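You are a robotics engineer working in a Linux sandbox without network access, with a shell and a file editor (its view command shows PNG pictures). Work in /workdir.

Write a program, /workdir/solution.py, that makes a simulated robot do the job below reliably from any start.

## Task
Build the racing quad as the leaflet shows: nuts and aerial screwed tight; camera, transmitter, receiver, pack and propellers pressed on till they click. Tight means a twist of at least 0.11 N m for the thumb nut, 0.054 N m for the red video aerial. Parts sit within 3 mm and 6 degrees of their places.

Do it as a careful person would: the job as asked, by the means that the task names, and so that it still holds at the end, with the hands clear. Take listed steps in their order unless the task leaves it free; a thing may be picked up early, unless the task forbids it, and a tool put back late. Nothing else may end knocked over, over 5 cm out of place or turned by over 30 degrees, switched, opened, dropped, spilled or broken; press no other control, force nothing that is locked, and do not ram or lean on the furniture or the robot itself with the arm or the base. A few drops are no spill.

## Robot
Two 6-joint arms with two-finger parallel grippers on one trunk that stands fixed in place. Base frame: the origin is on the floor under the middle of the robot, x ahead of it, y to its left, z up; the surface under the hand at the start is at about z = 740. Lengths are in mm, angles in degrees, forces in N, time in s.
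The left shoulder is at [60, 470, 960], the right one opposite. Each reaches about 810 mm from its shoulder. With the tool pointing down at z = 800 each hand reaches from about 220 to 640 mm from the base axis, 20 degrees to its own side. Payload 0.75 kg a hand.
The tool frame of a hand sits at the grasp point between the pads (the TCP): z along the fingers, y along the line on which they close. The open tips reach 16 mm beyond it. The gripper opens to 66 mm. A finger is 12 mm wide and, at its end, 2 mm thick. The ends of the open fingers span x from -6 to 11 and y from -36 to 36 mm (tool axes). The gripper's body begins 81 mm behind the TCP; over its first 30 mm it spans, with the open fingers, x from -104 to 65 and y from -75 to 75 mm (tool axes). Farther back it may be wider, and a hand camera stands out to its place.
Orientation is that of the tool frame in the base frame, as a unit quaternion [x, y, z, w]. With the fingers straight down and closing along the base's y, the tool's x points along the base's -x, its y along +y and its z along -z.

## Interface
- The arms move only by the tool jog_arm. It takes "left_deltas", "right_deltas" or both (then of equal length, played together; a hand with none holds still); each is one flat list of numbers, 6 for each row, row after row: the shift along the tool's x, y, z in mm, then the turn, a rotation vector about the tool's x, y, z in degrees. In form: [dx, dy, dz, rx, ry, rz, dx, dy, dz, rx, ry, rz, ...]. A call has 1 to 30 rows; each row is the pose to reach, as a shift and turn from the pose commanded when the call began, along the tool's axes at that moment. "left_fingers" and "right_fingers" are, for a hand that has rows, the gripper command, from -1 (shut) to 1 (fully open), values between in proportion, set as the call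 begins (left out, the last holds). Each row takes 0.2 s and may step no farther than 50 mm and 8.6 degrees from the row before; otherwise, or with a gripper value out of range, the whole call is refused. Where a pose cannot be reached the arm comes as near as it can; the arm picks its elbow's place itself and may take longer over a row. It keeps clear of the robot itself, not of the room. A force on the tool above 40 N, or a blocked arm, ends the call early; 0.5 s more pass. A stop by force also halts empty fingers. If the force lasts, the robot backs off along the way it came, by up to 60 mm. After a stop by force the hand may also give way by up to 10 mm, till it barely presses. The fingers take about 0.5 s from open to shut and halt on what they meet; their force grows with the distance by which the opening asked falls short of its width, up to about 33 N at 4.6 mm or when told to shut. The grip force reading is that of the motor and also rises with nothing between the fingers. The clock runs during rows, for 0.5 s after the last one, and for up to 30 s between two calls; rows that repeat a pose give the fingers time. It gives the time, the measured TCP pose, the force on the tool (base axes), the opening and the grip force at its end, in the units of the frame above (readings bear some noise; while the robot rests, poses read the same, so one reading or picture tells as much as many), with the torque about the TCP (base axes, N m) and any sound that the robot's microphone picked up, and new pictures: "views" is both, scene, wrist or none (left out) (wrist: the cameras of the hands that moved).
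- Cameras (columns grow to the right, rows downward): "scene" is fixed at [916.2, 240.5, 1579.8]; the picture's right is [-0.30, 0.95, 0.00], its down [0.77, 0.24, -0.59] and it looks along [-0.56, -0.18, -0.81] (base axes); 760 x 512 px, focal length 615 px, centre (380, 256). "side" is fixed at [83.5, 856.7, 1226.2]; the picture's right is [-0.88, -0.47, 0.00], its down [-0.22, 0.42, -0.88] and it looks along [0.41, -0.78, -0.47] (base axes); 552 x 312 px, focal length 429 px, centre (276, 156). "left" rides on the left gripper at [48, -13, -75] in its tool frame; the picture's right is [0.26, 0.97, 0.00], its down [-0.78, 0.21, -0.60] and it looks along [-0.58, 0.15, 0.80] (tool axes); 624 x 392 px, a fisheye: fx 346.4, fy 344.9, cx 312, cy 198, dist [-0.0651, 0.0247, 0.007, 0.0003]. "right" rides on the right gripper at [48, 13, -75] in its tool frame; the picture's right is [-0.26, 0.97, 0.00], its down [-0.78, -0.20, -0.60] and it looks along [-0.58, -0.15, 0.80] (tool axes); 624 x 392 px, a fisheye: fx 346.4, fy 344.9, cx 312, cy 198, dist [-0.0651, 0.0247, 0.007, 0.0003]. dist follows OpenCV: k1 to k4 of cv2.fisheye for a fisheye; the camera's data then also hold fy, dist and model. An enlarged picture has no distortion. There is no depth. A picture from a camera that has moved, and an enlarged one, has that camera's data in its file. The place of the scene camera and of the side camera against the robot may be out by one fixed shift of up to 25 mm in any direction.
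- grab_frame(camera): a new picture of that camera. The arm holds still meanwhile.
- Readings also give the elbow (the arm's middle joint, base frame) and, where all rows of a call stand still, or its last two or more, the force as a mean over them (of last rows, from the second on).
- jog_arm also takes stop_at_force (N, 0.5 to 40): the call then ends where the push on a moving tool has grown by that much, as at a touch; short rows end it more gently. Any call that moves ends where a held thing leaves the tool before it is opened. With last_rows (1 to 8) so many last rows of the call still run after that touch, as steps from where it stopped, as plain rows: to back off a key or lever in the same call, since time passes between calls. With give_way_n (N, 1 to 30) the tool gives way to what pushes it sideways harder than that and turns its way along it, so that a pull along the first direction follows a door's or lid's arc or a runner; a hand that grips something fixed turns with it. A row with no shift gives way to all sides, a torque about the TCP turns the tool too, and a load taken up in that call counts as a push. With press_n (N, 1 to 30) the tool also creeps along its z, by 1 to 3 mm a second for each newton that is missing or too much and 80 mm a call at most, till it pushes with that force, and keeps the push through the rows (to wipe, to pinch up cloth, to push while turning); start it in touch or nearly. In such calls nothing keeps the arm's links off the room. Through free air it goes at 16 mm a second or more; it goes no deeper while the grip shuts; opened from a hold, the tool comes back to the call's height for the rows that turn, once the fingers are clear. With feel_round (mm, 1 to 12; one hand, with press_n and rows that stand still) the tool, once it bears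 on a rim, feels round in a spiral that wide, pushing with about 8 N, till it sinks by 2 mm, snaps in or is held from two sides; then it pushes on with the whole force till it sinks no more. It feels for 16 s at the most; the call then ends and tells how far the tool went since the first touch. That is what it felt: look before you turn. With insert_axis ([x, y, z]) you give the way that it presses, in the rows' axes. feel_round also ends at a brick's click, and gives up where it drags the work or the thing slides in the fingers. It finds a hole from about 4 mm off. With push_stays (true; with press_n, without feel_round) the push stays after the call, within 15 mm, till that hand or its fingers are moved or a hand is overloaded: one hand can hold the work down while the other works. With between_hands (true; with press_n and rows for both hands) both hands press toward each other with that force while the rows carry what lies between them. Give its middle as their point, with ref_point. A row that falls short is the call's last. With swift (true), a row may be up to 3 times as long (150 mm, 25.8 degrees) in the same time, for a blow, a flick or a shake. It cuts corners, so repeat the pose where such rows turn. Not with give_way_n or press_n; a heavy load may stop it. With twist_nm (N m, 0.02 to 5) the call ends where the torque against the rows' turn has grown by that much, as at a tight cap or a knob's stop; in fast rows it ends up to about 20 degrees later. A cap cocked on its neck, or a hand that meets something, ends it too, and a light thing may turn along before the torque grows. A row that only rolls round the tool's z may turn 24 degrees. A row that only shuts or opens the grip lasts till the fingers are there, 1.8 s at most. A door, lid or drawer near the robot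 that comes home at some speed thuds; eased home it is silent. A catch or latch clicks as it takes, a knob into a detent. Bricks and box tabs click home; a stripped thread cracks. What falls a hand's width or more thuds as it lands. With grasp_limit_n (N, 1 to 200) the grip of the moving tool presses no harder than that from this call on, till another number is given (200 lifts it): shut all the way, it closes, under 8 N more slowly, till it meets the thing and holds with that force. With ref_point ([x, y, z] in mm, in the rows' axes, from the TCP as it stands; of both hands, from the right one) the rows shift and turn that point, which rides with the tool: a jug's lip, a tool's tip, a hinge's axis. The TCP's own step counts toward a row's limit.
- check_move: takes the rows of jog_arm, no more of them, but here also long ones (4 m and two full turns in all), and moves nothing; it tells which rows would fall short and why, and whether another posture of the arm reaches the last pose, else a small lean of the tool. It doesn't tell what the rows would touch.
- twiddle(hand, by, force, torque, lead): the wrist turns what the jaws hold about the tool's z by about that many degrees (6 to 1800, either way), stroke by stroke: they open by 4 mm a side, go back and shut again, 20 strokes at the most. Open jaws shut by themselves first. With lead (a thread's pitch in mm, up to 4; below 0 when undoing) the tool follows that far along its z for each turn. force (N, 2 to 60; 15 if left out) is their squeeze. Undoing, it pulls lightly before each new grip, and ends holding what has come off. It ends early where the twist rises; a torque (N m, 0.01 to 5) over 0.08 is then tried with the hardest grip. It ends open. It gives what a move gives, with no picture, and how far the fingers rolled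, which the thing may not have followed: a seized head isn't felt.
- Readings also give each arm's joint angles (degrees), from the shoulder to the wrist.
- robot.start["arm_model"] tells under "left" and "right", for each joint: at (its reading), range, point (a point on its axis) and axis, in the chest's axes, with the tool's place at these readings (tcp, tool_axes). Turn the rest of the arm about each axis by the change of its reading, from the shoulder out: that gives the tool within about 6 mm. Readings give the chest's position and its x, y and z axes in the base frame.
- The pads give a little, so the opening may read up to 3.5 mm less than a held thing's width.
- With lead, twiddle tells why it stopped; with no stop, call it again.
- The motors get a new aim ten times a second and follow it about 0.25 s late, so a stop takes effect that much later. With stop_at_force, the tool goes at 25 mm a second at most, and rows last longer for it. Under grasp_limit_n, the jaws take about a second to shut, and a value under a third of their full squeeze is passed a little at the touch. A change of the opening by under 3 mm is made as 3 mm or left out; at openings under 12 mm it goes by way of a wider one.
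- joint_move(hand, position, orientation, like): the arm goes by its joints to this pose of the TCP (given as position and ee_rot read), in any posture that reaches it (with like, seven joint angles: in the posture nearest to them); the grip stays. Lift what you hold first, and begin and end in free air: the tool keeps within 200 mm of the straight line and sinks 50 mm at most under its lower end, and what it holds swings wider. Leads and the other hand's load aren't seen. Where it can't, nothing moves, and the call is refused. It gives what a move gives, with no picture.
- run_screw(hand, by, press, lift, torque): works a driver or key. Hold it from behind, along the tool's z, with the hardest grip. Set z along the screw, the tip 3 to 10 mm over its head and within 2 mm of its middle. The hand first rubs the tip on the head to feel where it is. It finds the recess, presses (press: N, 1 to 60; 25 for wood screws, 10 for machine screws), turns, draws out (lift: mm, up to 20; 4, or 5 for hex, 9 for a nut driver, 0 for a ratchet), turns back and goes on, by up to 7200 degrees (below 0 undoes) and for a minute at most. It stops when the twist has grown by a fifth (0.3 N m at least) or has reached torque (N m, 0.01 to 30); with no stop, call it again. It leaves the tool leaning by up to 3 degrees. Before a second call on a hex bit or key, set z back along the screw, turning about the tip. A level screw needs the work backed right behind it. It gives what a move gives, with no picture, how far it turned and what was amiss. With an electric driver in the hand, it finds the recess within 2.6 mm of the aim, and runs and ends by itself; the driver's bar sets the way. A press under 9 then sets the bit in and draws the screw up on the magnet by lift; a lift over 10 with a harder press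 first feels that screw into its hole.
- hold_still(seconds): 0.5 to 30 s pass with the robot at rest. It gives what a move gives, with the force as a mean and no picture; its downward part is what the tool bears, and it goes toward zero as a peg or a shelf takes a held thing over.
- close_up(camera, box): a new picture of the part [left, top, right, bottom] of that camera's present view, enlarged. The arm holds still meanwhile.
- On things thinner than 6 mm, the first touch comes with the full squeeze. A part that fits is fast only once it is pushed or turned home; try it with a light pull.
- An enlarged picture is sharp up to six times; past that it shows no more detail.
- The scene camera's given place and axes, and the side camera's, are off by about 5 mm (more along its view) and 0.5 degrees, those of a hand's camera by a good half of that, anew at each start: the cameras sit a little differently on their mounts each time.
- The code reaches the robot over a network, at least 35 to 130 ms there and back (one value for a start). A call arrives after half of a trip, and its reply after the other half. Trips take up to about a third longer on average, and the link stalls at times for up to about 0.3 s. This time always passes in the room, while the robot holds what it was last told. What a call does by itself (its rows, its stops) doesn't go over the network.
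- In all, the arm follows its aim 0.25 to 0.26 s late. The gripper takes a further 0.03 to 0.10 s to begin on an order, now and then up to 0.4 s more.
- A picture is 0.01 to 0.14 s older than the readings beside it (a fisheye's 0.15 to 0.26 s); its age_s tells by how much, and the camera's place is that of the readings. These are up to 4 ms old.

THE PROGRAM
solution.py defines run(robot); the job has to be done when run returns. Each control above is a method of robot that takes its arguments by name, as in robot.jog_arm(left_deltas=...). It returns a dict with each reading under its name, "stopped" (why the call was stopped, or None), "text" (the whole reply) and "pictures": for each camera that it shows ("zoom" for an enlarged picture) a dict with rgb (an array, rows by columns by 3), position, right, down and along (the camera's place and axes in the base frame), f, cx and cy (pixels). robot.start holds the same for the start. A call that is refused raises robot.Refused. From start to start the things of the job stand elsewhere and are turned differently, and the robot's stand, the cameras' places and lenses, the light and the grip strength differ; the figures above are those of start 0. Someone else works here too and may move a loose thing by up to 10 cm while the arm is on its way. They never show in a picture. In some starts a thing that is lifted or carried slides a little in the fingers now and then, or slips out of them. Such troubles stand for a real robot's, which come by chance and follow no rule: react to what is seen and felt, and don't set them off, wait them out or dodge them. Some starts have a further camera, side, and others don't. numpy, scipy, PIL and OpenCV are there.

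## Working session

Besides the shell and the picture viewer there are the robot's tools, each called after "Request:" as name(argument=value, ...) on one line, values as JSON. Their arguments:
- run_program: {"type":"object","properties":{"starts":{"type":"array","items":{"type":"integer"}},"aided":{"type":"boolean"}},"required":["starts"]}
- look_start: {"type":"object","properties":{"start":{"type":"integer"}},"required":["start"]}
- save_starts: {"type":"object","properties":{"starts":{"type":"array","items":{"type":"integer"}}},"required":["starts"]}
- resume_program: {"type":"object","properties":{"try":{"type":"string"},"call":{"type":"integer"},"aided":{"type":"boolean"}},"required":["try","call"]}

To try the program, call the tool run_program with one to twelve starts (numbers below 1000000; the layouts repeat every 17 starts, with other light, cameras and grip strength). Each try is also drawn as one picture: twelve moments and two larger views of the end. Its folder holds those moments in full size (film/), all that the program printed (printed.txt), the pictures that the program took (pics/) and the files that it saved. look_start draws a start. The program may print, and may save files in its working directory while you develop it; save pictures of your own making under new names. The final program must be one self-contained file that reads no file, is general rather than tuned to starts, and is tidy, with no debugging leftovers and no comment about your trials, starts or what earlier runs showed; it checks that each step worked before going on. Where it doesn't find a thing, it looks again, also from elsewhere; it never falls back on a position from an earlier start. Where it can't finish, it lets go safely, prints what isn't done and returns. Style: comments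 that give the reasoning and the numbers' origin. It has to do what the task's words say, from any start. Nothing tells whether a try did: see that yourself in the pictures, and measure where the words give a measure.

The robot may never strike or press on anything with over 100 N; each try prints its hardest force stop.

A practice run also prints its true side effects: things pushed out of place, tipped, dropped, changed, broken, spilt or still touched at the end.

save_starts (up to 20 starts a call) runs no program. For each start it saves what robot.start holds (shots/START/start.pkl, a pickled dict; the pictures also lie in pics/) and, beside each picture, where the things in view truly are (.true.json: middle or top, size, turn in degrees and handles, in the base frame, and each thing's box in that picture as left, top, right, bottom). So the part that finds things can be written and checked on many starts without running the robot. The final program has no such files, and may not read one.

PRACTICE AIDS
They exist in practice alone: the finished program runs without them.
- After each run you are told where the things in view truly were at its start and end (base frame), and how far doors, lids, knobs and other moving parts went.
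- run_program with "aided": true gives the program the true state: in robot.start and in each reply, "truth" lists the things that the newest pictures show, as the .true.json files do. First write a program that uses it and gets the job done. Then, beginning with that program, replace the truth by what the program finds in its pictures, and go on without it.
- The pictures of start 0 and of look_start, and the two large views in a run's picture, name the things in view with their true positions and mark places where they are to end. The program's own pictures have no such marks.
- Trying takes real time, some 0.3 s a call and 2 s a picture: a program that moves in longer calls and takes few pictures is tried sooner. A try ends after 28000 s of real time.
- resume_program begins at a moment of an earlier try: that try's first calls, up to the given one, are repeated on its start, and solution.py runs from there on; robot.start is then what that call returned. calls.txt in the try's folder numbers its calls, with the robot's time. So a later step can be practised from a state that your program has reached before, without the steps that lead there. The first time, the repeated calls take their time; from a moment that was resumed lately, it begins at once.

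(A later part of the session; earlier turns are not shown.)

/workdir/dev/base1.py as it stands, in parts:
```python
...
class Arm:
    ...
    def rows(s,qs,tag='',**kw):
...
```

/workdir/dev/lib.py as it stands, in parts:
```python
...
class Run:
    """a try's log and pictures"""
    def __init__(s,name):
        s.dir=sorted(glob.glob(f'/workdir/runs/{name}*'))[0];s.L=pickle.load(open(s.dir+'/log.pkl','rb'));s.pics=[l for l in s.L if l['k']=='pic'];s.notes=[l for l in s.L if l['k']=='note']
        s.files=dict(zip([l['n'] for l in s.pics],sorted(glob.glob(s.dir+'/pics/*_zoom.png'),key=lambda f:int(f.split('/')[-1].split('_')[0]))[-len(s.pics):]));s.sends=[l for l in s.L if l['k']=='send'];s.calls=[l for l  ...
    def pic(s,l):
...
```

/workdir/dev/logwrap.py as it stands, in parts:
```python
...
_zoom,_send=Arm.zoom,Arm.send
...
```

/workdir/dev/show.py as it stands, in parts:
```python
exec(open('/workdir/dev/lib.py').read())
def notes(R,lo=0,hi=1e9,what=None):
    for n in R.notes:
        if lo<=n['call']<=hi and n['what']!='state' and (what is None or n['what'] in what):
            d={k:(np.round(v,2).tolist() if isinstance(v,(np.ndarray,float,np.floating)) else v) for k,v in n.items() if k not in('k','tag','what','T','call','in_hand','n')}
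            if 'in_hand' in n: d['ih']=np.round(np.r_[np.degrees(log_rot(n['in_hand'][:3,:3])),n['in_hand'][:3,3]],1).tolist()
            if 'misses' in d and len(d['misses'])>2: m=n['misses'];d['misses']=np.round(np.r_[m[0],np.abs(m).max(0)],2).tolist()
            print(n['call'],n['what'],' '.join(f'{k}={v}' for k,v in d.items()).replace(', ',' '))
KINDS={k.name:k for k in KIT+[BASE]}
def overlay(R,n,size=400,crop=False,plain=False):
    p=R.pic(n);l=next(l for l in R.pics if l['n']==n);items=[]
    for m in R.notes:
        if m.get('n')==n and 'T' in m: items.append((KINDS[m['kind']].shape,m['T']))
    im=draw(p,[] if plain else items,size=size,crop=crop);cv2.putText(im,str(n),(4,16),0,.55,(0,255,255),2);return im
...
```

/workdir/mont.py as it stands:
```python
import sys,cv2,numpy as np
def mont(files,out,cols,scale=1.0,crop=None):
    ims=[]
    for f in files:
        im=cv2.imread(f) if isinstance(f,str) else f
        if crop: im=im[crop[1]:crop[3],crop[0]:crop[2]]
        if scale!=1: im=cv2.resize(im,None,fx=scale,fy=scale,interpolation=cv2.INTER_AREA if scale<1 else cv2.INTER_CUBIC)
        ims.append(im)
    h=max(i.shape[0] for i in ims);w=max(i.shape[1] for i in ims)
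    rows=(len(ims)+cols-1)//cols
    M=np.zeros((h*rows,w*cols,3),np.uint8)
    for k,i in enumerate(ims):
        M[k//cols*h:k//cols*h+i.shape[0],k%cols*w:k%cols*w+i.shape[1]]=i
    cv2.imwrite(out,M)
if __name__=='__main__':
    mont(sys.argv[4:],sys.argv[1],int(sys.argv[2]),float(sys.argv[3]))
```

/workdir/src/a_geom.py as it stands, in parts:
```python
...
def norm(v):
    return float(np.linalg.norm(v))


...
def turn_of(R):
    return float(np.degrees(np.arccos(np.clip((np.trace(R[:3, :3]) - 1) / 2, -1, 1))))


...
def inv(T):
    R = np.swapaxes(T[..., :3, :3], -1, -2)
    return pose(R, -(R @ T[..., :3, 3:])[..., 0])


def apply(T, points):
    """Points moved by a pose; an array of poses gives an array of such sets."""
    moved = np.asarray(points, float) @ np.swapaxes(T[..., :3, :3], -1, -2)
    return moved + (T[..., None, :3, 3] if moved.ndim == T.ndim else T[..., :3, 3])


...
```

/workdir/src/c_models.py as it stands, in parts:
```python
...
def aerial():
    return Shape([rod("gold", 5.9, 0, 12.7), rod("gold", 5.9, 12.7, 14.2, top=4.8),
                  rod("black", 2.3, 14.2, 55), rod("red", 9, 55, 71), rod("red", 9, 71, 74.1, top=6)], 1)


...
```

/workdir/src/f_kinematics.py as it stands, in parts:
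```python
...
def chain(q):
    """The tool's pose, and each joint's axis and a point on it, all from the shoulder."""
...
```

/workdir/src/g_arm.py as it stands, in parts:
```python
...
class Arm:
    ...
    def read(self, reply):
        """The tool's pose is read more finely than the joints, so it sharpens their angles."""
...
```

```bash
cd /workdir && cat runs/019_start0/printed.txt | cut -c1-170 | head -70; python3 - <<'E'
exec(open('/workdir/dev/show.py').read().split("if __name__")[0])
ims=[]
for run,ns in (('019_start0',(116,118,120,126)),('019_start4',(171,173,181,183))):
    R=Run(run)
    for n in ns:
        try: ims.append(overlay(R,n,400,crop=True))
        except Exception as e: print(e)
mont(ims,'pics/m.png',4,1)
E
```

```text
missing []
top plate True ('left', 0.2, True) 51
top plate True
thumb nut True ('left', 1.1, True) 105
[{'name': 'thumb nut', 'centre': [605.0, -14.0, 754.0], 'size': [14.0, 14.0, 11.0], 'yaw': -64.0, 'tilt': 0, 'foot_top_z': [749.0, 760.0]}, {'name': 'thumb nut', 'centre'
down w 12.2 gf 33.3 F [-2.2  2.7  6.8] Tz 0.03 z 812.7 [[-0.33  2.88  3.1 ]] lean 9 ([426.0, 121.0, 800.0], 4.0, 1)
down2 w 12.2 gf 32.8 F [-3.   3.5 12.8] Tz 0.01 z 812.6 [[-0.3   2.89  2.74]] ([426.0, 121.0, 800.0], 4.0, 0)
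first w 12.2 gf 33.4 F [-3.94  3.39  3.58] Tz 0.02 z 812.2 130 [[ 4.11 -0.42  2.11]] ([427.0, 121.0, 799.0], -115.0, 0)
released ([427.0, 121.0, 799.0], -115.0, 0)
stroke lean 0 deg 180
s0 0.0 w 12.6 gf 12.5 F [ 1.28 -0.11  6.37] Tz 0.09 z 808.5 ([427.0, 122.0, 799.0], 69.0, 0)
s1 0.02 w 12.2 gf 15.8 F [ 2.31 -2.78  5.35] Tz 0.05 z 809.9 ([427.0, 120.0, 799.0], -111.0, 0)
s2 -0.01 w 12.2 gf 16.1 F [ 0.59 -1.88  7.96] Tz 0.05 z 808.7 ([426.0, 119.0, 798.0], 68.0, 0)
s3 0.02 w 12.2 gf 15.6 F [-2.15  0.96  4.3 ] Tz 0.04 z 808.8 ([427.0, 123.0, 798.0], -111.0, 0)
s4 -0.02 w 12.2 gf 15.9 F [ 1.87 -1.65  5.05] Tz 0.04 z 808.8 ([426.0, 121.0, 798.0], 68.0, 0)
s5 -0.01 w 12.2 gf 15.1 F [-1.91  0.73  9.33] Tz 0.04 z 808.4 ([426.0, 120.0, 797.0], -111.0, 0)
s6 0.0 w 12.2 gf 15.6 F [ 2.03 -2.4  -2.16] Tz 0.0 z 808.6 ([427.0, 122.0, 797.0], 68.0, 0)
s7 0.03 w 12.2 gf 14.5 F [-4.17  4.01 11.05] Tz 0.1 z 808.5 ([426.0, 121.0, 797.0], -113.0, 0)
s8 -0.02 w 12.2 gf 16.7 F [ 3.74 -3.67  5.64] Tz 0.01 z 808.6 ([427.0, 121.0, 796.0], 68.0, 0)
s9 0.0 w 12.2 gf 16.0 F [ 4.17 -3.42  7.56] Tz 0.04 z 808.7 ([427.0, 121.0, 796.0], -111.0, 0)
s10 0.07 w 12.2 gf 16.3 F [ 3.68 -2.96  6.72] Tz 0.01 z 808.8 ([427.0, 120.0, 796.0], 69.0, 0)
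s11 0.05 w 12.6 gf 17.5 F [ 4.35 -3.96  6.48] Tz 0.09 z 808.7 ([427.0, 120.0, 795.0], -100.0, 1)
s12 0.03 w 12.9 gf 16.3 F [-6.85  4.09 12.69] Tz 0.2 z 808.5 ([428.0, 121.0, 795.0], -137.0, 0)
s13 0.07 w 12.9 gf 16.0 F [-6.48  3.63 12.96] Tz 0.14 z 808.4 ([428.0, 120.0, 795.0], -143.0, 0)
s14 0.03 w 12.6 gf 14.2 F [ 1.44 -2.36  7.94] Tz 0.12 z 808.2 ([428.0, 120.0, 795.0], -154.0, 0)
s15 0.04 w 12.2 gf 18.2 F [ 1.33 -1.91  8.88] Tz 0.13 z 808.5 ([427.0, 119.0, 795.0], -157.0, 0)
[250] STOPPED stopped in row 5 (left hand): the held thing left the tool; the commanded pose is now the 
s16 -0.03 w 0.0 gf 25.2 F [-0.5  1.3 -0.5] Tz 0.0 z 807.0 ([426.0, 118.0, 795.0], 143.0, 0)
s17 -0.01 w 0.0 gf 19.0 F [1.73 2.92 4.01] Tz 0.03 z 803.8 ([441.0, 119.0, 796.0], 142.0, 1)
s18 0.02 w 0.0 gf 2.8 F [ 1.58 -1.9  -1.12] Tz 0.01 z 807.8 ([447.0, 120.0, 796.0], 140.0, 1)
s19 0.03 w 0.0 gf 7.5 F [ 2.73 -2.41 -1.05] Tz 0.03 z 795.3 ([448.0, 120.0, 796.0], 140.0, 1)
s20 0.0 w 0.0 gf 25.5 F [ 1.66 -1.67 -1.21] Tz 0.0 z 794.1 ([448.0, 121.0, 796.0], 140.0, 1)
s21 -0.01 w 0.0 gf 26.5 F [ 2.15 -2.2  -1.23] Tz -0.01 z 793.4 ([448.0, 121.0, 796.0], 140.0, 1)
check False
thumb nut True ('right', 12.9, False) 302
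thumb nut True ('left', 9.7, True) 321
down w 12.6 gf 32.5 F [-2.9  2.6  6. ] Tz -0.01 z 819.8 [[ 0.1  -1.82 10.39]] lean 26 ([532.0, 74.0, 807.0], -99.0, 1)
down2 w 12.6 gf 32.7 F [-2.7  1.9  8.3] Tz 0.03 z 819.6 [[ 0.51 -2.7   9.93]] ([533.0, 73.0, 807.0], -99.0, 1)
first w 12.6 gf 32.7 F [ 1.41 -1.9   0.12] Tz -0.02 z 819.5 65 [[-3.79 -3.49  9.37]] ([529.0, 73.0, 807.0], -157.0, 2)
released ([538.0, 54.0, 755.0], 41.0, 90)
stroke lean -15 deg 100
[359] STOPPED stopped in row 11 (left hand): the held thing left the tool; the commanded pose is now the
s0 -0.01 w 0.0 gf 25.8 F [-2.1  1.3  0.8] Tz -0.01 z 820.2 ([538.0, 54.0, 755.0], 41.0, 90)
s1 -0.02 w 0.0 gf 19.8 F [-4.45  3.22  0.01] Tz -0.03 z 822.7 ([538.0, 54.0, 755.0], 41.0, 90)
s2 0.02 w 0.0 gf 19.6 F [-4.36  3.07 -0.05] Tz 0.03 z 820.4 ([538.0, 54.0, 755.0], 41.0, 90)
s3 0.0 w 0.0 gf 19.3 F [-2.04  1.76  0.66] Tz -0.02 z 819.6 ([538.0, 54.0, 755.0], 41.0, 90)
s4 0.0 w 0.0 gf 26.1 F [-4.42  3.29  0.24] Tz 0.0 z 819.6 ([538.0, 54.0, 755.0], 41.0, 90)
s5 -0.03 w 0.0 gf 25.8 F [-3.49  2.87 -0.03] Tz 0.03 z 819.7 ([538.0, 54.0, 755.0], 41.0, 90)
check False
cpu 66 MB 334
```

View /workdir/pics/m.png

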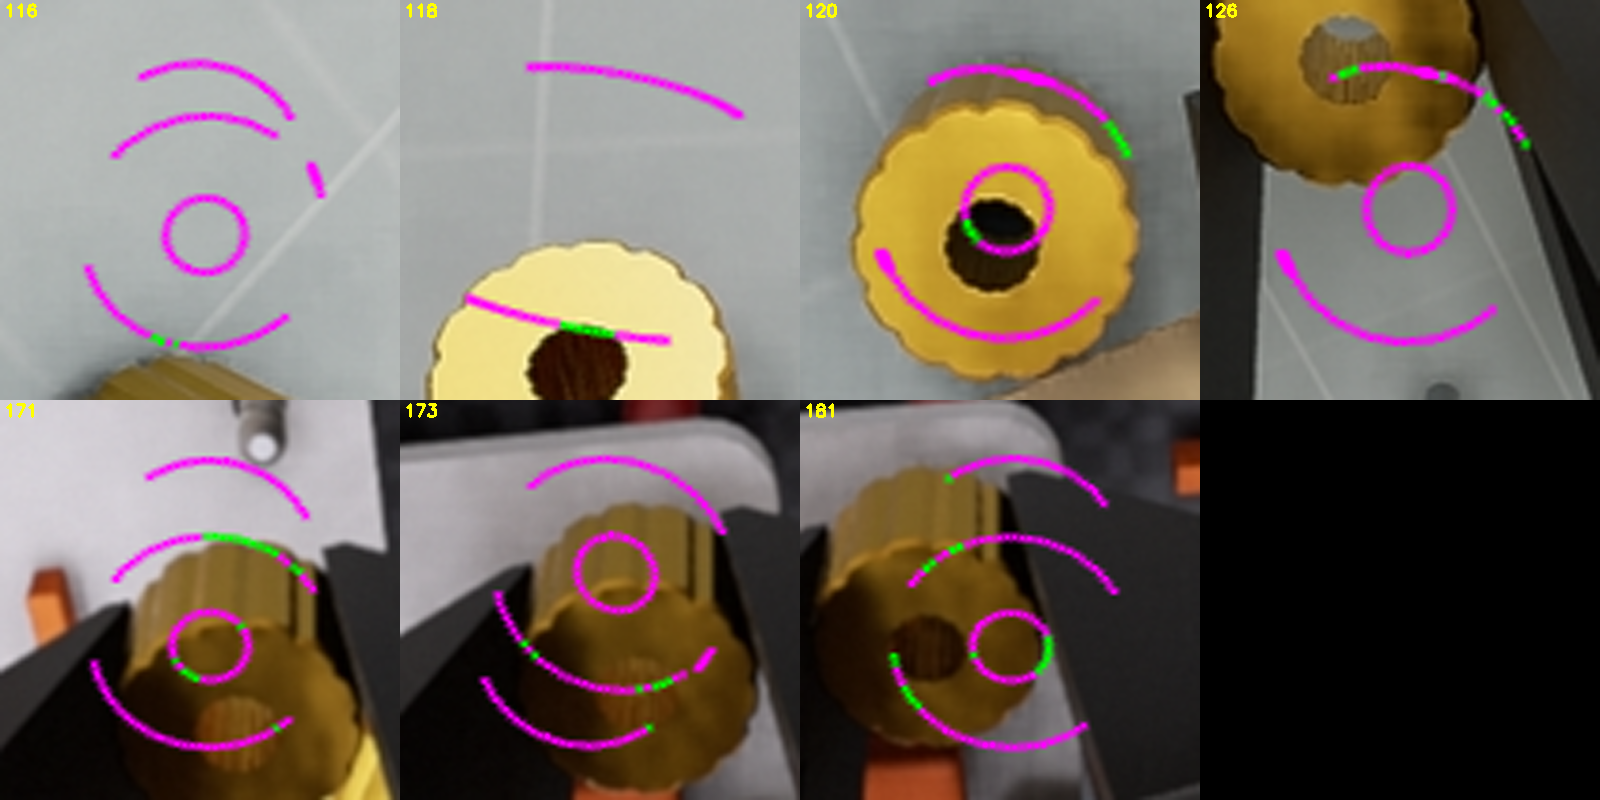

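```bash
cd /workdir && python3 - <<'E'
s=open('dev/lib.py').read()
s=s.replace("s.files=dict(zip([l['n'] for l in s.pics],sorted(glob.glob(s.dir+'/pics/*_zoom.png'),key=lambda f:int(f.split('/')[-1].split('_')[0]))[-len(s.pics):]))","ns=[l['n'] for l in s.L if l['k']=='call' and l['name']=='close_up'];s.files=dict(zip(ns,sorted(glob.glob(s.dir+'/pics/*_zoom.png'),key=lambda f:int(f.split('/')[-1].split('_')[0]))[-len(ns):]))")
open('dev/lib.py','w').write(s)
exec(open('/workdir/dev/show.py').read().split("if __name__")[0])
ims=[]
for run,ns in (('019_start0',(116,118,120,126)),('019_start4',(171,173,181,178))):
    R=Run(run)
    for n in ns:
        try: ims.append(overlay(R,n,400,crop=True))
        except Exception as e: print(e)
mont(ims,'pics/m.png',4,1)
E
```

```text
(no output)
```

View /workdir/pics/m.png

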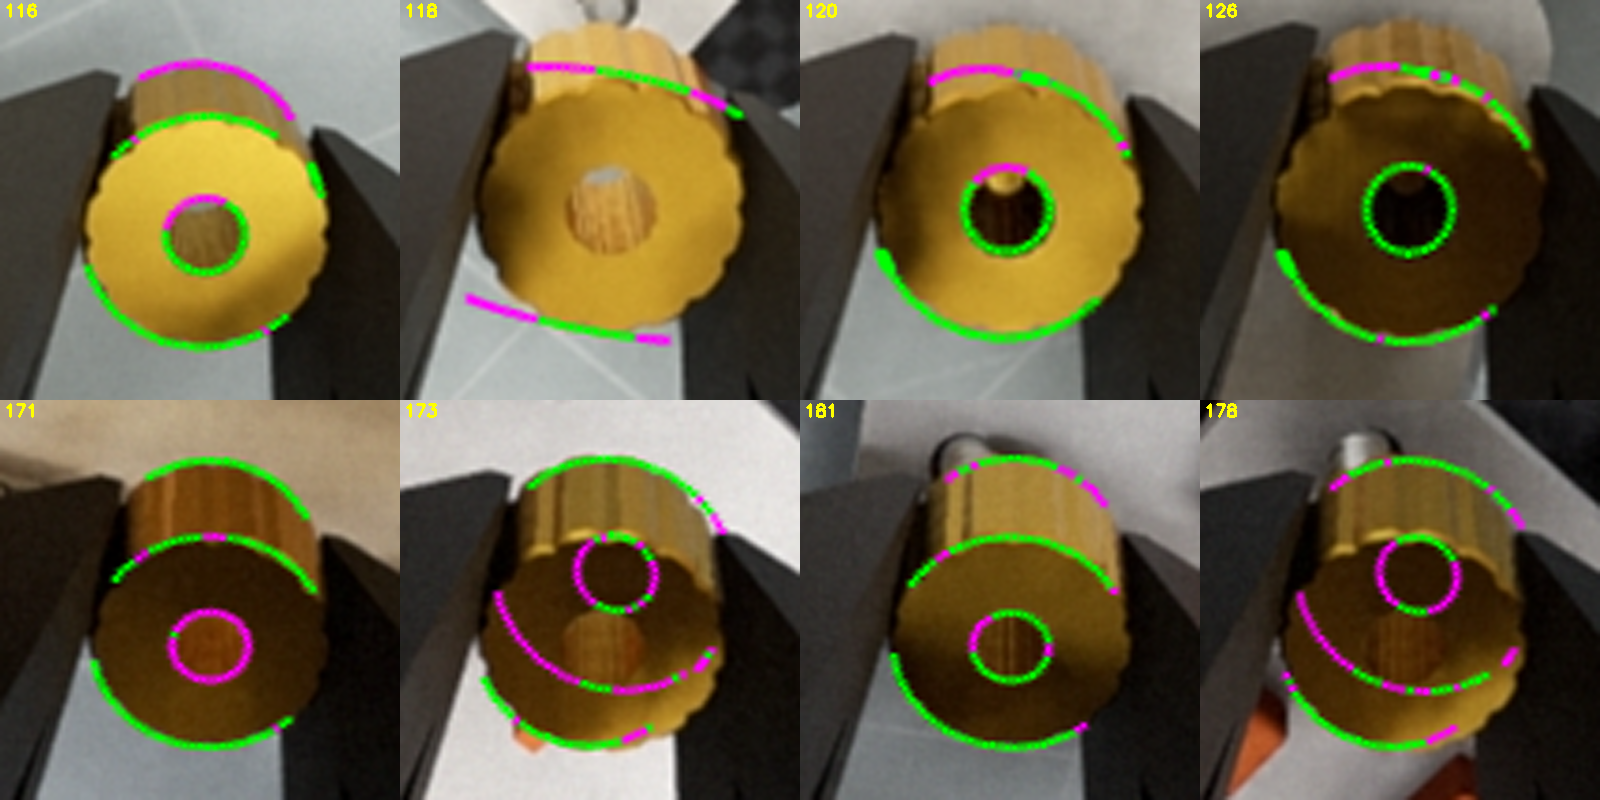

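```bash
cd /workdir && cat runs/019_start14/printed.txt | cut -c1-150 | head -44; python3 - <<'E'
exec(open('/workdir/dev/show.py').read().split("if __name__")[0])
R=Run('019_start14')
for c in R.calls:
    if 205<=c['n']<=224:
        r=c['r'];s='right' if any('right' in k for k in c['kw']) or c['kw'].get('camera')=='right' else 'left'
        print(c['n'],c['name'],len(c['kw'].get(s+'_deltas',[]))//6,r.get(s+'_position'),r.get(s+'_ft_force'),r.get(s+'_torque'),r.get('heard'))
        if r.get('heard'): print(r['text'][:600])
notes(R,190,230)
for c in R.calls:
    t=c['r'].get('truth')
    if t and c['n']>100:
        t=[x for x in t if 'trans' in x['name'] or 'video' in x['name']]
        if c['n'] in range(195,240) or c['n']%40<4: print(c['n'],[(x['name'][:12],x['centre'],x['yaw'],x['tilt']) for x in t])
E
```

```text
missing []
transmitter True ('left', 14.0, False) 101
transmitter True ('left', 9.3, False) 123
transmitter True ('right', 2.5, True) 145
[172] heard: snap
transmitter True
aerial True ('right', 0.3, True) 189
[{'name': 'red video aerial', 'centre': [505.0, -99.0, 819.0], 'size': [18.0, 18.0, 74.0], 'yaw': -51.0, 'tilt': 2, 'foot_top_z': [782.0, 857.0]}]
down w 16.5 gf 32.6 F [0.7 0.6 0.7] Tz 0.01 z 857.9 [[0.17 0.72 7.44]] lean 1 ([505.0, -99.0, 819.0], -51.0, 2)
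[215] heard: pop
down2 w 16.5 gf 33.0 F [-0.8 -1.2  7.8] Tz -0.02 z 855.3 [[0.21 0.03 4.91]] ([505.0, -100.0, 817.0], -51.0, 1)
first w 16.5 gf 33.5 F [-6.27 -4.74  1.44] Tz 0.0 z 855.4 130 [[-0.81 -0.11  4.97]] ([506.0, -98.0, 817.0], -170.0, 1)
released ([506.0, -99.0, 817.0], -171.0, 0)
stroke lean 0 deg 180
s0 0.01 w 16.9 gf 12.0 F [4.59 3.44 8.55] Tz 0.02 z 854.8 ([505.0, -100.0, 817.0], 10.0, 0)
s1 -0.01 w 16.9 gf 12.5 F [2.6  2.51 7.86] Tz -0.01 z 856.1 ([507.0, -100.0, 816.0], -168.0, 1)
s2 -0.01 w 16.9 gf 11.6 F [-2.05 -2.06  4.88] Tz 0.03 z 856.2 ([507.0, -100.0, 816.0], 15.0, 1)
s3 0.0 w 16.9 gf 13.0 F [-3.93 -3.02  2.54] Tz -0.02 z 855.9 ([507.0, -101.0, 816.0], -164.0, 1)
s4 -0.01 w 16.9 gf 15.6 F [2.48 2.17 5.86] Tz 0.02 z 855.6 ([507.0, -101.0, 815.0], 18.0, 1)
s5 -0.05 w 16.7 gf 15.7 F [4.41 3.63 9.09] Tz 0.05 z 854.0 ([508.0, -100.0, 815.0], -159.0, 1)
s6 0.0 w 16.7 gf 15.1 F [-3.87 -3.06  2.86] Tz 0.01 z 854.6 ([507.0, -100.0, 815.0], 24.0, 0)
s7 -0.01 w 16.9 gf 12.3 F [4.66 3.67 8.71] Tz 0.11 z 853.6 ([506.0, -102.0, 814.0], -55.0, 0)
s8 0.01 w 16.9 gf 15.6 F [1.43 0.7  4.18] Tz 0.14 z 851.5 ([506.0, -103.0, 814.0], -56.0, 1)
s9 -0.01 w 16.9 gf 15.8 F [ 0.12 -0.77  3.51] Tz 0.15 z 851.9 ([506.0, -102.0, 815.0], -56.0, 1)
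s10 0.0 w 16.7 gf 18.2 F [4.64 3.17 7.49] Tz 0.2 z 852.6 ([506.0, -102.0, 814.0], -56.0, 1)
s11 -0.01 w 16.5 gf 33.1 F [3.12 0.91 5.54] Tz 0.26 z 852.4 ([506.0, -103.0, 814.0], -56.0, 1)
[315] STOPPED stopped in row 6 (right hand): the held thing left the tool; the commanded pose is now the
s12 0.02 w 0.0 gf 25.8 F [2.6 1.7 1.3] Tz 0.0 z 851.7 ([502.0, -109.0, 815.0], -54.0, 8)
check False
cpu 97 MB 419
205 jog_arm 6 [499.7, -102.6, 894.4] [3.6, 3.5, -2.0] [-0.05, 0.01, -0.01] None
206 jog_arm 11 [499.6, -101.9, 860.3] [-1.0, -1.6, 0.5] [-0.02, 0.07, 0.01] None
207 jog_arm 6 [500.6, -103.4, 894.5] [3.2, 2.7, -0.9] [-0.03, -0.04, 0.02] None
208 jog_arm 11 [500.3, -100.5, 860.2] [0.8, 1.5, 1.1] [-0.01, 0.08, 0.01] None
209 jog_arm 6 [499.9, -102.8, 894.0] [3.3, 2.0, -2.3] [0.03, -0.09, -0.01] None
210 jog_arm 11 [499.2, -100.2, 860.6] [1.3, 1.0, 1.1] [-0.06, 0.07, -0.04] None
211 close_up 0 None None None None
212 jog_arm 6 [499.6, -99.9, 855.7] [0.7, 0.6, 0.7] [-0.03, 0.13, 0.01] None
213 close_up 0 None None None None
214 close_up 0 None None None None
215 jog_arm 4 [499.9, -100.5, 853.6] [-0.8, -1.2, 7.8] [-0.08, 0.09, -0.02] pop
time_s: 515.9
left_position: [290.4, 430.6, 1036.4]
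left_ee_rot: [0.017, 1.0, -0.019, -0.004]
left_ft_force: [-0.3, 0.1, -0.3]
left_torque: [0.0, -0.04, -0.01]
left_grip_width: 65.7
left_grip_force: 0.1
left_joint angles: [7.8, -23.5, 0.0, 117.9, 2.2, 85.8, 5.7]
left_elbow: [-4.0, 478.9, 1259.1]
right_position: [499.9, -100.5, 853.6]
right_ee_rot: [0.988, 0.152, 0.018, -0.009]
right_ft_force: [-0.8, -1.2, 7.8]
right_torque: [-0.08, 0.09, -0.02]
right_grip_width: 16.5
right_grip_force: 33.0
right_joint angles: [40.1, 51.0, 0.0, 48.6, -0.2, 78.1, -157.4]
right_elbow: [267.1, -296.1, 1103.0]
righ
216 close_up 0 None None None None
217 close_up 0 None None None None
218 jog_arm 23 [506.8, -91.3, 853.4] [-6.1, -5.1, 1.3] [0.0, 0.11, 0.0] None
219 close_up 0 None None None None
220 close_up 0 None None None None
221 jog_arm 3 [507.5, -90.4, 853.0] [0.1, 0.2, 1.7] [-0.08, 0.05, -0.02] None
222 jog_arm 9 [507.9, -90.2, 892.8] [-3.1, -2.3, 0.8] [0.09, -0.07, -0.01] None
223 close_up 0 None None None None
224 jog_arm 24 [501.5, -100.7, 886.7] [5.1, 5.0, 0.2] [-0.09, 0.05, 0.03] None
191 hover q=0.8 off=[-0.0 0.0 0.0 0.18 -0.01 0.1]
197 grip width=16.5 expected=18.0
199 weigh q=0.73 kind=aerial ih=[176.5 -30.6 -0.7 3.8 0.6 74.8]
201 weigh q=0.73 kind=aerial ih=[176.6 -30.6 -0.5 3.8 0.6 74.5]
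211 weigh q=0.74 kind=aerial ih=[176.8 -30.7 -0.6 3.9 0.4 74.4]
211 aim misses=[[-0.16 0.13 0.05]] tries=0
213 weigh q=0.76 kind=aerial ih=[176.9 -30.7 -0.6 3.9 0.3 74.4]
216 weigh q=0.76 kind=aerial ih=[177.3 -30.8 1.2 2.6 0.1 74.3]
219 weigh q=0.75 kind=aerial ih=[177.3 -30.8 1.8 2.2 0.1 74.4]
120 [('video transm', [370.0, 82.0, 760.0], -70.0, 90), ('red video ae', [510.0, -370.0, 786.0], -90.0, 0)]
121 [('video transm', [370.0, 82.0, 760.0], -70.0, 90), ('red video ae', [510.0, -370.0, 786.0], -90.0, 0)]
122 [('video transm', [370.0, 82.0, 760.0], -70.0, 90), ('red video ae', [510.0, -370.0, 786.0], -90.0, 0)]
123 [('video transm', [370.0, 82.0, 760.0], -70.0, 90), ('red video ae', [510.0, -370.0, 786.0], -90.0, 0)]
160 [('video transm', [501.0, -100.0, 812.0], -92.0, 3), ('red video ae', [510.0, -370.0, 786.0], -90.0, 0)]
161 [('video transm', [501.0, -101.0, 778.0], -90.0, 2), ('red video ae', [510.0, -370.0, 786.0], -90.0, 0)]
162 [('video transm', [501.0, -101.0, 812.0], -92.0, 3), ('red video ae', [510.0, -370.0, 786.0], -90.0, 0)]
163 [('video transm', [503.0, -99.0, 783.0], -90.0, 1), ('red video ae', [510.0, -370.0, 786.0], -90.0, 0)]
195 [('video transm', [502.0, -100.0, 772.0], -90.0, 0), ('red video ae', [510.0, -370.0, 786.0], -90.0, 0)]
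196 [('video transm', [502.0, -100.0, 772.0], -90.0, 0), ('red video ae', [510.0, -370.0, 786.0], -90.0, 0)]
197 [('video transm', [502.0, -100.0, 772.0], -90.0, 0), ('red video ae', [510.0, -369.0, 786.0], -90.0, 1)]
198 [('video transm', [502.0, -100.0, 772.0], -90.0, 0), ('red video ae', [509.0, -369.0, 820.0], -90.0, 1)]
199 [('video transm', [502.0, -100.0, 772.0], -90.0, 0), ('red video ae', [509.0, -369.0, 820.0], -90.0, 1)]
200 [('video transm', [502.0, -100.0, 772.0], -90.0, 0), ('red video ae', [505.0, -102.0, 857.0], -53.0, 2)]
201 [('video transm', [502.0, -100.0, 772.0], -90.0, 0), ('red video ae', [505.0, -102.0, 857.0], -53.0, 2)]
202 [('video transm', [502.0, -100.0, 772.0], -90.0, 0), ('red video ae', [506.0, -102.0, 824.0], -52.0, 2)]
203 [('video transm', [502.0, -100.0, 772.0], -90.0, 0), ('red video ae', [507.0, -101.0, 860.0], -53.0, 2)]
204 [('video transm', [502.0, -100.0, 772.0], -90.0, 0), ('red video ae', [506.0, -101.0, 823.0], -51.0, 2)]
205 [('video transm', [502.0, -100.0, 772.0], -90.0, 0), ('red video ae', [505.0, -101.0, 858.0], -54.0, 2)]
206 [('video transm', [502.0, -100.0, 772.0], -90.0, 0), ('red video ae', [505.0, -101.0, 824.0], -51.0, 1)]
207 [('video transm', [502.0, -100.0, 772.0], -90.0, 0), ('red video ae', [506.0, -102.0, 858.0], -53.0, 2)]
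208 [('video transm', [502.0, -100.0, 772.0], -90.0, 0), ('red video ae', [506.0, -99.0, 824.0], -51.0, 2)]
209 [('video transm', [502.0, -100.0, 772.0], -90.0, 0), ('red video ae', [505.0, -101.0, 857.0], -53.0, 2)]
210 [('video transm', [502.0, -100.0, 772.0], -90.0, 0), ('red video ae', [505.0, -100.0, 824.0], -51.0, 2)]
211 [('video transm', [502.0, -100.0, 772.0], -90.0, 0), ('red video ae', [505.0, -100.0, 824.0], -51.0, 2)]
212 [('video transm', [502.0, -100.0, 772.0], -90.0, 0), ('red video ae', [505.0, -99.0, 819.0], -51.0, 2)]
213 [('video transm', [502.0, -100.0, 772.0], -90.0, 0), ('red video ae', [505.0, -99.0, 819.0], -51.0, 2)]
214 [('video transm', [502.0, -100.0, 772.0], -90.0, 0), ('red video ae', [505.0, -99.0, 819.0], -51.0, 2)]
215 [('video transm', [501.0, -100.0, 773.0], -90.0, 1), ('red video ae', [505.0, -100.0, 817.0], -51.0, 1)]
216 [('video transm', [501.0, -100.0, 773.0], -90.0, 1), ('red video ae', [505.0, -100.0, 817.0], -51.0, 1)]
217 [('video transm', [501.0, -100.0, 773.0], -90.0, 1), ('red video ae', [505.0, -100.0, 817.0], -51.0, 1)]
218 [('video transm', [502.0, -99.0, 773.0], -90.0, 1), ('red video ae', [506.0, -98.0, 817.0], -170.0, 1)]
219 [('video transm', [502.0, -99.0, 773.0], -90.0, 1), ('red video ae', [506.0, -98.0, 817.0], -170.0, 1)]
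220 [('video transm', [502.0, -99.0, 773.0], -90.0, 1), ('red video ae', [506.0, -98.0, 817.0], -170.0, 1)]
221 [('video transm', [502.0, -99.0, 773.0], -90.0, 0), ('red video ae', [506.0, -99.0, 817.0], -171.0, 0)]
222 [('video transm', [502.0, -99.0, 773.0], -90.0, 0), ('red video ae', [506.0, -99.0, 817.0], -171.0, 0)]
223 [('video transm', [502.0, -99.0, 773.0], -90.0, 0), ('red video ae', [506.0, -99.0, 817.0], -171.0, 0)]
224 [('video transm', [502.0, -99.0, 773.0], -90.0, 0), ('red video ae', [506.0, -99.0, 817.0], -171.0, 0)]
225 [('video transm', [502.0, -99.0, 773.0], -90.0, 0), ('red video ae', [506.0, -99.0, 817.0], -171.0, 0)]
226 [('video transm', [502.0, -99.0, 773.0], -90.0, 0), ('red video ae', [506.0, -99.0, 817.0], -171.0, 0)]
227 [('video transm', [502.0, -99.0, 773.0], -90.0, 0), ('red video ae', [506.0, -99.0, 817.0], -171.0, 0)]
228 [('video transm', [502.0, -99.0, 773.0], -90.0, 0), ('red video ae', [506.0, -99.0, 817.0], -171.0, 0)]
229 [('video transm', [501.0, -100.0, 773.0], -90.0, 0), ('red video ae', [505.0, -99.0, 817.0], -171.0, 0)]
230 [('video transm', [502.0, -100.0, 773.0], -92.0, 0), ('red video ae', [506.0, -100.0, 817.0], 83.0, 0)]
231 [('video transm', [502.0, -100.0, 773.0], -92.0, 0), ('red video ae', [505.0, -100.0, 817.0], 10.0, 0)]
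232 [('video transm', [502.0, -100.0, 773.0], -92.0, 0), ('red video ae', [505.0, -100.0, 817.0], 10.0, 0)]
233 [('video transm', [502.0, -100.0, 773.0], -90.0, 0), ('red video ae', [506.0, -100.0, 817.0], 12.0, 0)]
234 [('video transm', [502.0, -100.0, 773.0], -89.0, 0), ('red video ae', [506.0, -100.0, 817.0], 13.0, 0)]
235 [('video transm', [502.0, -100.0, 773.0], -89.0, 0), ('red video ae', [506.0, -100.0, 817.0], 13.0, 0)]
236 [('video transm', [502.0, -99.0, 773.0], -89.0, 0), ('red video ae', [506.0, -100.0, 817.0], 13.0, 0)]
237 [('video transm', [502.0, -100.0, 773.0], -92.0, 1), ('red video ae', [506.0, -100.0, 817.0], -94.0, 1)]
238 [('video transm', [502.0, -100.0, 773.0], -92.0, 1), ('red video ae', [507.0, -100.0, 816.0], -168.0, 1)]
239 [('video transm', [502.0, -100.0, 773.0], -92.0, 1), ('red video ae', [507.0, -100.0, 816.0], -168.0, 1)]
240 [('video transm', [502.0, -100.0, 773.0], -90.0, 0), ('red video ae', [506.0, -100.0, 816.0], -166.0, 0)]
241 [('video transm', [502.0, -100.0, 773.0], -90.0, 0), ('red video ae', [506.0, -100.0, 816.0], -165.0, 0)]
242 [('video transm', [502.0, -100.0, 773.0], -90.0, 0), ('red video ae', [506.0, -100.0, 816.0], -165.0, 0)]
243 [('video transm', [501.0, -100.0, 773.0], -90.0, 0), ('red video ae', [505.0, -100.0, 817.0], -165.0, 0)]
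280 [('video transm', [502.0, -101.0, 773.0], -93.0, 0), ('red video ae', [506.0, -102.0, 814.0], -55.0, 0)]
281 [('video transm', [502.0, -101.0, 773.0], -93.0, 0), ('red video ae', [506.0, -102.0, 814.0], -55.0, 0)]
282 [('video transm', [502.0, -101.0, 773.0], -91.0, 0), ('red video ae', [506.0, -101.0, 815.0], -52.0, 0)]
283 [('video transm', [502.0, -101.0, 773.0], -91.0, 0), ('red video ae', [506.0, -101.0, 815.0], -52.0, 0)]
320 [('video transm', [502.0, -103.0, 773.0], -92.0, 0), ('red video ae', [506.0, -103.0, 815.0], -53.0, 0)]
321 [('video transm', [502.0, -103.0, 773.0], -92.0, 0), ('red video ae', [506.0, -103.0, 815.0], -53.0, 0)]
322 [('video transm', [502.0, -103.0, 773.0], -92.0, 0), ('red video ae', [506.0, -103.0, 815.0], -53.0, 0)]
323 [('video transm', [502.0, -103.0, 773.0], -92.0, 0), ('red video ae', [506.0, -103.0, 815.0], -53.0, 0)]
```

```bash
cd /workdir
python3 - <<'E'
exec(open('/workdir/dev/show.py').read().split("if __name__")[0])
import re
for run in ('017_start0','017_start13','017_start2','017_start6','019_start0','019_start14','019_start4','019_start11'):
    R=Run(run);C={c['n']:c for c in R.calls};rows=[]
    keys=set();heard=collections.Counter()
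    for c in R.calls: keys|=set(c['r']);heard[str(c['r'].get('heard'))]+=1
    for s in R.sends:
        r=C[s['n']]['r'];z=chain(s['q'])[0][:3,2];t=np.array(r[s['side']+'_torque'])
        if s['width']>40: rows.append((s['side']=='left',s['way'][5],t@z,s['q'][5]-s['q0'][5]))
    a=np.array(rows)
    print(run,dict(heard))
    for l in (0,1):
        print('   ',l,[(w,int(m.sum()),round(a[m,2].mean(),3),round(a[m,2].std(),3)) for w in (-1,1) for m in [(a[:,0]==l)&(a[:,1]==w)&(abs(a[:,3])>3)] if m.sum()>2])
print(sorted(keys))
E
```

```text
017_start0 {'None': 778, 'snap': 2}
    0 [(-1, 6, np.float64(0.004), np.float64(0.012)), (1, 8, np.float64(-0.002), np.float64(0.017))]
    1 [(-1, 37, np.float64(0.004), np.float64(0.027)), (1, 31, np.float64(-0.006), np.float64(0.022))]
017_start13 {'None': 698, 'snap': 2}
    0 [(-1, 25, np.float64(0.001), np.float64(0.027)), (1, 29, np.float64(-0.014), np.float64(0.021))]
    1 [(-1, 42, np.float64(0.005), np.float64(0.02)), (1, 34, np.float64(-0.003), np.float64(0.018))]
017_start2 {'None': 151}
    0 [(-1, 8, np.float64(0.003), np.float64(0.015)), (1, 9, np.float64(-0.009), np.float64(0.02))]
    1 [(-1, 9, np.float64(0.009), np.float64(0.017)), (1, 14, np.float64(0.002), np.float64(0.018))]
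017_start6 {'None': 582}
    0 [(-1, 36, np.float64(-0.0), np.float64(0.024)), (1, 43, np.float64(-0.011), np.float64(0.019))]
    1 [(-1, 27, np.float64(-0.001), np.float64(0.019)), (1, 28, np.float64(-0.001), np.float64(0.022))]
019_start0 {'None': 394}
    0 [(-1, 10, np.float64(0.007), np.float64(0.021)), (1, 7, np.float64(-0.003), np.float64(0.02))]
    1 [(-1, 14, np.float64(0.003), np.float64(0.016)), (1, 12, np.float64(0.009), np.float64(0.019))]
019_start14 {'None': 323, 'snap': 1, 'pop': 1}
    0 [(-1, 13, np.float64(-0.003), np.float64(0.02)), (1, 18, np.float64(-0.002), np.float64(0.015))]
    1 [(-1, 14, np.float64(0.008), np.float64(0.024)), (1, 19, np.float64(-0.004), np.float64(0.027))]
019_start4 {'None': 332}
    0 [(-1, 14, np.float64(-0.003), np.float64(0.016)), (1, 12, np.float64(-0.003), np.float64(0.022))]
    1 [(-1, 19, np.float64(0.005), np.float64(0.023)), (1, 20, np.float64(-0.008), np.float64(0.022))]
019_start11 {'None': 447}
    0 [(-1, 48, np.float64(0.005), np.float64(0.022)), (1, 46, np.float64(-0.007), np.float64(0.019))]
    1 [(-1, 62, np.float64(0.002), np.float64(0.024)), (1, 58, np.float64(-0.003), np.float64(0.024))]
['1.15 times; it has an f, cx and cy of its own', '1.16 times; it has an f, cx and cy of its own', '1.17 times; it has an f, cx and cy of its own', '1.27 times; it has an f, cx and cy of its own', '1.28 times; it has an f, cx and cy of its own', '1.69 times; it has an f, cx and cy of its own', '1.71 times; it has an f, cx and cy of its own', '1.72 times; it has an f, cx and cy of its own', '1.74 times; it has an f, cx and cy of its own', '1.75 times; it has an f, cx and cy of its own', '1.76 times; it has an f, cx and cy of its own', '1.81 times; it has an f, cx and cy of its own', '1.85 times; it has an f, cx and cy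 of its own', "left joints allow a turn about the tool's z of", 'left_ee_rot', 'left_elbow', 'left_ft_force', 'left_grip_force', 'left_grip_width', 'left_joint angles', 'left_mean force', 'left_position', 'left_torque', "right joints allow a turn about the tool's z of", 'right_ee_rot', 'right_elbow', 'right_ft_force', 'right_grip_force', 'right_grip_width', 'right_joint angles', 'right_mean force', 'right_position', 'right_torque', 'stopped', 'stopped in row 6 (left hand)', 'text', 'time_s', 'truth']
```

```bash
cd /workdir && python3 - <<'E'
exec(open('/workdir/dev/show.py').read().split("if __name__")[0])
for run in ('016_start2','017_start0','017_start13','017_start2','017_start6','018_start0','019_start0','019_start14','019_start4','019_start11'):
    R=Run(run);C={c['n']:c for c in R.calls};S={s['n']:s for s in R.sends}
    grips=[n for n in R.notes if n['what']=='grip'];print(run,'grips',len(grips),'end',R.sends[-1]['t'])
    for g in grips:
        ss=[];
        for s in R.sends:
            if s['n']>g['call']:
                ss.append(s)
                if C[s['n']]['r']['stopped'] and 'left the' in C[s['n']]['r']['stopped'] or abs(s['width']-g['width'])>5: break
        if not ss: continue
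        slip='left the' in str(C[ss[-1]['n']]['r']['stopped'])
        t0=S[g['call']]['t'];P=np.array([S[g['call']]['tool'][:3,3]]+[s['tool'][:3,3] for s in ss])
        W=[n for n in R.notes if n['what']=='weigh' and g['call']<n['call']<=ss[-1]['n']]
        jumps=[(w['call'],round(turn_of(inv(v['in_hand'])@w['in_hand'])),round(norm(apply(v['in_hand'],KINDS[v['kind']].shape.centre)-apply(w['in_hand'],KINDS[v['kind']].shape.centre)),1)) for v,w in zip(W,W[1:])]
        jumps=[j for j in jumps if j[1]>3 or j[2]>1.5]
        if slip or jumps: print('   ',g['call'],g['tag'],'SLIP' if slip else 'kept',ss[-1]['n'],'t',round(ss[-1]['t']-t0,1),'path',round(np.linalg.norm(np.diff(P,axis=0),axis=1).sum()),'at',P[-1].round(),ss[-1]['by'],jumps)
E
```

```text
016_start2 grips 3 end 303.4
    91 motor arm SLIP 96 t 10.2 path 107 at [382. -59. 805.] settle []
017_start0 grips 14 end 1653.8
017_start13 grips 18 end 1542.8
    77 clear kept 83 t 9.3 path 162 at [505. 120. 770.] fingers [(81, 1, 2.4)]
    518 transmitter kept 548 t 54.7 path 622 at [555. -62. 792.] fingers [(532, 4, 0.6)]
017_start2 grips 5 end 383.0
017_start6 grips 14 end 1311.2
    120 motor arm SLIP 123 t 4.8 path 153 at [ 368. -122.  839.] follow []
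    403 flight controller SLIP 406 t 4.0 path 56 at [327.  68. 816.] follow []Traceback (most recent call last):
  File "<stdin>", line 3, in <module>
  File "<string>", line 25, in __init__
FileNotFoundError: [Errno 2] No such file or directory: '/workdir/runs/018_start0/log.pkl'
```

```bash
cd /workdir && cat > dev/slips.py <<'E'
exec(open('/workdir/dev/show.py').read().split("if __name__")[0])
for run in sys.argv[1:]:
    R=Run(run);C={c['n']:c for c in R.calls};S={s['n']:s for s in R.sends}
    grips=[n for n in R.notes if n['what']=='grip'];print(run,'grips',len(grips),'end',R.sends[-1]['t'])
    for g in grips:
        ss=[];
        for s in R.sends:
            if s['n']>g['call']:
                ss.append(s)
                if C[s['n']]['r']['stopped'] and 'left the' in C[s['n']]['r']['stopped'] or abs(s['width']-g['width'])>5: break
        if not ss: continue
        slip='left the' in str(C[ss[-1]['n']]['r']['stopped']) or ss[-1]['width']<g['width']-5
        t0=S[g['call']]['t'];P=np.array([S[g['call']]['tool'][:3,3]]+[s['tool'][:3,3] for s in ss])
        W=[n for n in R.notes if n['what']=='weigh' and g['call']<n['call']<=ss[-1]['n']]
        jumps=[(w['call'],round(turn_of(inv(v['in_hand'])@w['in_hand'])),round(norm(apply(v['in_hand'],KINDS[v['kind']].shape.centre)-apply(w['in_hand'],KINDS[v['kind']].shape.centre)),1)) for v,w in zip(W,W[1:])]
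        jumps=[j for j in jumps if j[1]>3 or j[2]>1.5]
        if slip or jumps: print('   ',g['call'],g['tag'],'SLIP' if slip else 'kept',ss[-1]['n'],'t',round(ss[-1]['t']-t0,1),'path',round(np.linalg.norm(np.diff(P,axis=0),axis=1).sum()),'at',P[-1].round(),ss[-1]['by'],jumps)
E
python3 dev/slips.py 019_start0 019_start14 019_start4 019_start11; cat runs/017_start6/printed.txt | cut -c1-140; cat runs/017_start2/printed.txt | cut -c1-140;  cat runs/019_start11/printed.txt | cut -c1-140; ls runs/017_start6
```

```text
019_start0 grips 4 end 948.4
    114 thumb nut kept 128 t 21.5 path 257 at [431. 121. 811.] fingers [(118, 60, 3.2), (120, 74, 3.9)]
    310 thumb nut kept 316 t 13.0 path 359 at [428.  -9. 775.] fingers [(314, 51, 4.4)]
    329 thumb nut kept 351 t 34.8 path 398 at [520.  80. 820.] fingers [(341, 1, 2.6)]
019_start14 grips 4 end 790.7
019_start4 grips 3 end 741.7
    169 thumb nut kept 183 t 21.8 path 201 at [382.  20. 818.] fingers [(173, 49, 0.4), (181, 50, 0.5)]
019_start11 grips 1 end 1177.5
    108 top plate SLIP 125 t 36.6 path 756 at [438.  -1. 856.] follow []
missing ['transmitter']
flight controller False ('left', 0.1, True) 52
thumb nut False ('right', 0.2, True) 72
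motor arm True ('left', 4.1, False) 93
motor arm True ('right', 1.0, True) 111
[123] STOPPED stopped in row 7 (right hand): the held thing left the tool; the commanded pose is now the
motor arm True ('right', 11.8, False) 139
motor arm True ('right', 1.3, True) 159
motor arm OK
motor arm True ('left', 0.8, True) 206
motor arm OK
motor arm True ('left', 4.0, False) 240
motor arm True ('right', 0.9, True) 257
motor arm OK
motor arm True ('left', 5.2, True) 316
motor arm OK
speed controller True ('right', 0.2, True) 361
speed controller OK
flight controller True ('left', 3.9, False) 394
[406] STOPPED stopped in row 6 (left hand): the held thing left the tool; the commanded pose is now the 
flight controller True ('left', 4.2, False) 424
flight controller True ('right', 0.2, True) 445
flight controller OK
transmitter True None 551
transmitter True None 557
transmitter True None 563
transmitter True None 569
transmitter True None 575
transmitter True None 581
transmitter FAILED
cpu 112 MB 387
missing []
top plate False ('left', 3.7, False) 51
top plate False ('right', 0.1, True) 69
motor arm True ('left', 4.2, False) 92
motor arm True ('right', 1.0, True) 112
motor arm OK
motor arm True ('left', 0.7, True) 140
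  r = _umath_linalg.det(a, signature=signature)
Traceback (most recent call last):
  File "solution.py", line 2512, in r
    try: run(_R[0])
         ~~~^^^^^^^
  File "solution.py", line 2525, in run
    TAG[0]=s.name;ok=b.bring(b.choose(s),s);print(s.name,'OK' if ok else 'FAILED');checkpoint((b,seats),s.name)
                     ~~~~~~~^^^^^^^^^^^^^^^
  File "solution.py", line 2410, in bring
    if not (self.mount(arm, seat, leg.goal) if onto else self.set_down(arm, leg.goal @ grip)):
            ~~~~~~~~~~^^^^^^^^^^^^^^^^^^^^^
  File "solution.py", line 2319, in mount
    if not self.engage(arm, seat, goal):
           ~~~~~~~~~~~^^^^^^^^^^^^^^^^^
  File "solution.py", line 2288, in engage
    if not self.travel(arm, arm.above(start, apply(arm.in_hand, seat.keys[0]))) or not self.snap_held(arm, seat):
           ~~~~~~~~~~~^^^^^^^^^^^^^^^^^^^^^^^^^^^^^^^^^^^^^^^^^^^^^^^^^^^^^^^^^
  File "solution.py", line 1931, in travel
    return self._go(arm, goal, 3, opening)
           ~~~~~~~~^^^^^^^^^^^^^^^^^^^^^^^
  File "solution.py", line 1945, in _go
    up, down = lift(arm.q), lift(goal)[::-1]
                            ~~~~^^^^^^
  File "solution.py", line 1940, in lift
    ways = [arm.joints(shift(0, 0, height) @ arm.tool_at(q)) for height in (15, 30, 45, 60)]
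                                             ~~~~~~~~~~~^^^
  File "solution.py", line 1056, in tool_at
    return self._patch(T) @ T
           ~~~~~~~~~~~^^^
  File "solution.py", line 1049, in _patch
    way = gap(T, self.patched_at)
  File "solution.py", line 106, in gap
    turn = log_rot(A[..., :3, :3] @ np.swapaxes(B[..., :3, :3], -1, -2))
  File "solution.py", line 35, in log_rot
    return Rotation.from_matrix(R).as_rotvec()
           ~~~~~~~~~~~~~~~~~~~~^^^
  File "scipy/spatial/transform/_rotation.pyx", line 1159, in scipy.spatial.transform._rotation.Rotation.from_matrix
numpy.linalg.LinAlgError: SVD did not converge

cpu 51 MB 382
missing []
top plate True ('left', 0.6, True) 99
[125] STOPPED stopped in row 6 (left hand): the held thing left the tool; the commanded pose is now the 
top plate True False 191
top plate True False 255
top plate True False 319
top plate True False 383
top plate True False 447
top plate False
Traceback (most recent call last):
  File "solution.py", line 2599, in r
    try: run(_R[0])
         ~~~^^^^^^^
  File "solution.py", line 2666, in run
    TAG[0]=s.name;b.bring(b.choose(s),s);del b.mount,b.check;checkpoint((b,seats),s.name)
                          ~~~~~~~~^^^
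  File "solution.py", line 2534, in choose
    legs = [plan(self.bench, self.arms, thing, seat) for thing in seen]
            ~~~~^^^^^^^^^^^^^^^^^^^^^^^^^^^^^^^^^^^^
  File "solution.py", line 1870, in plan
    goals = free_spots(bench, thing, arms, True) if aside else seat.goals()
                                                               ~~~~~~~~~~^^
  File "solution.py", line 2210, in goals
    return self.host.T @ self.at @ ways
           ^^^^^^^^^^^
AttributeError: 'NoneType' object has no attribute 'T'

cpu 285 MB 372
calls.txt
ckpt_201.pkl
ckpt_236.pkl
ckpt_311.pkl
ckpt_355.pkl
ckpt_388.pkl
ckpt_46.pkl
ckpt_494.pkl
ckpt_581.pkl
film
film.png
log.pkl
pics
printed.txt
solution.py
```

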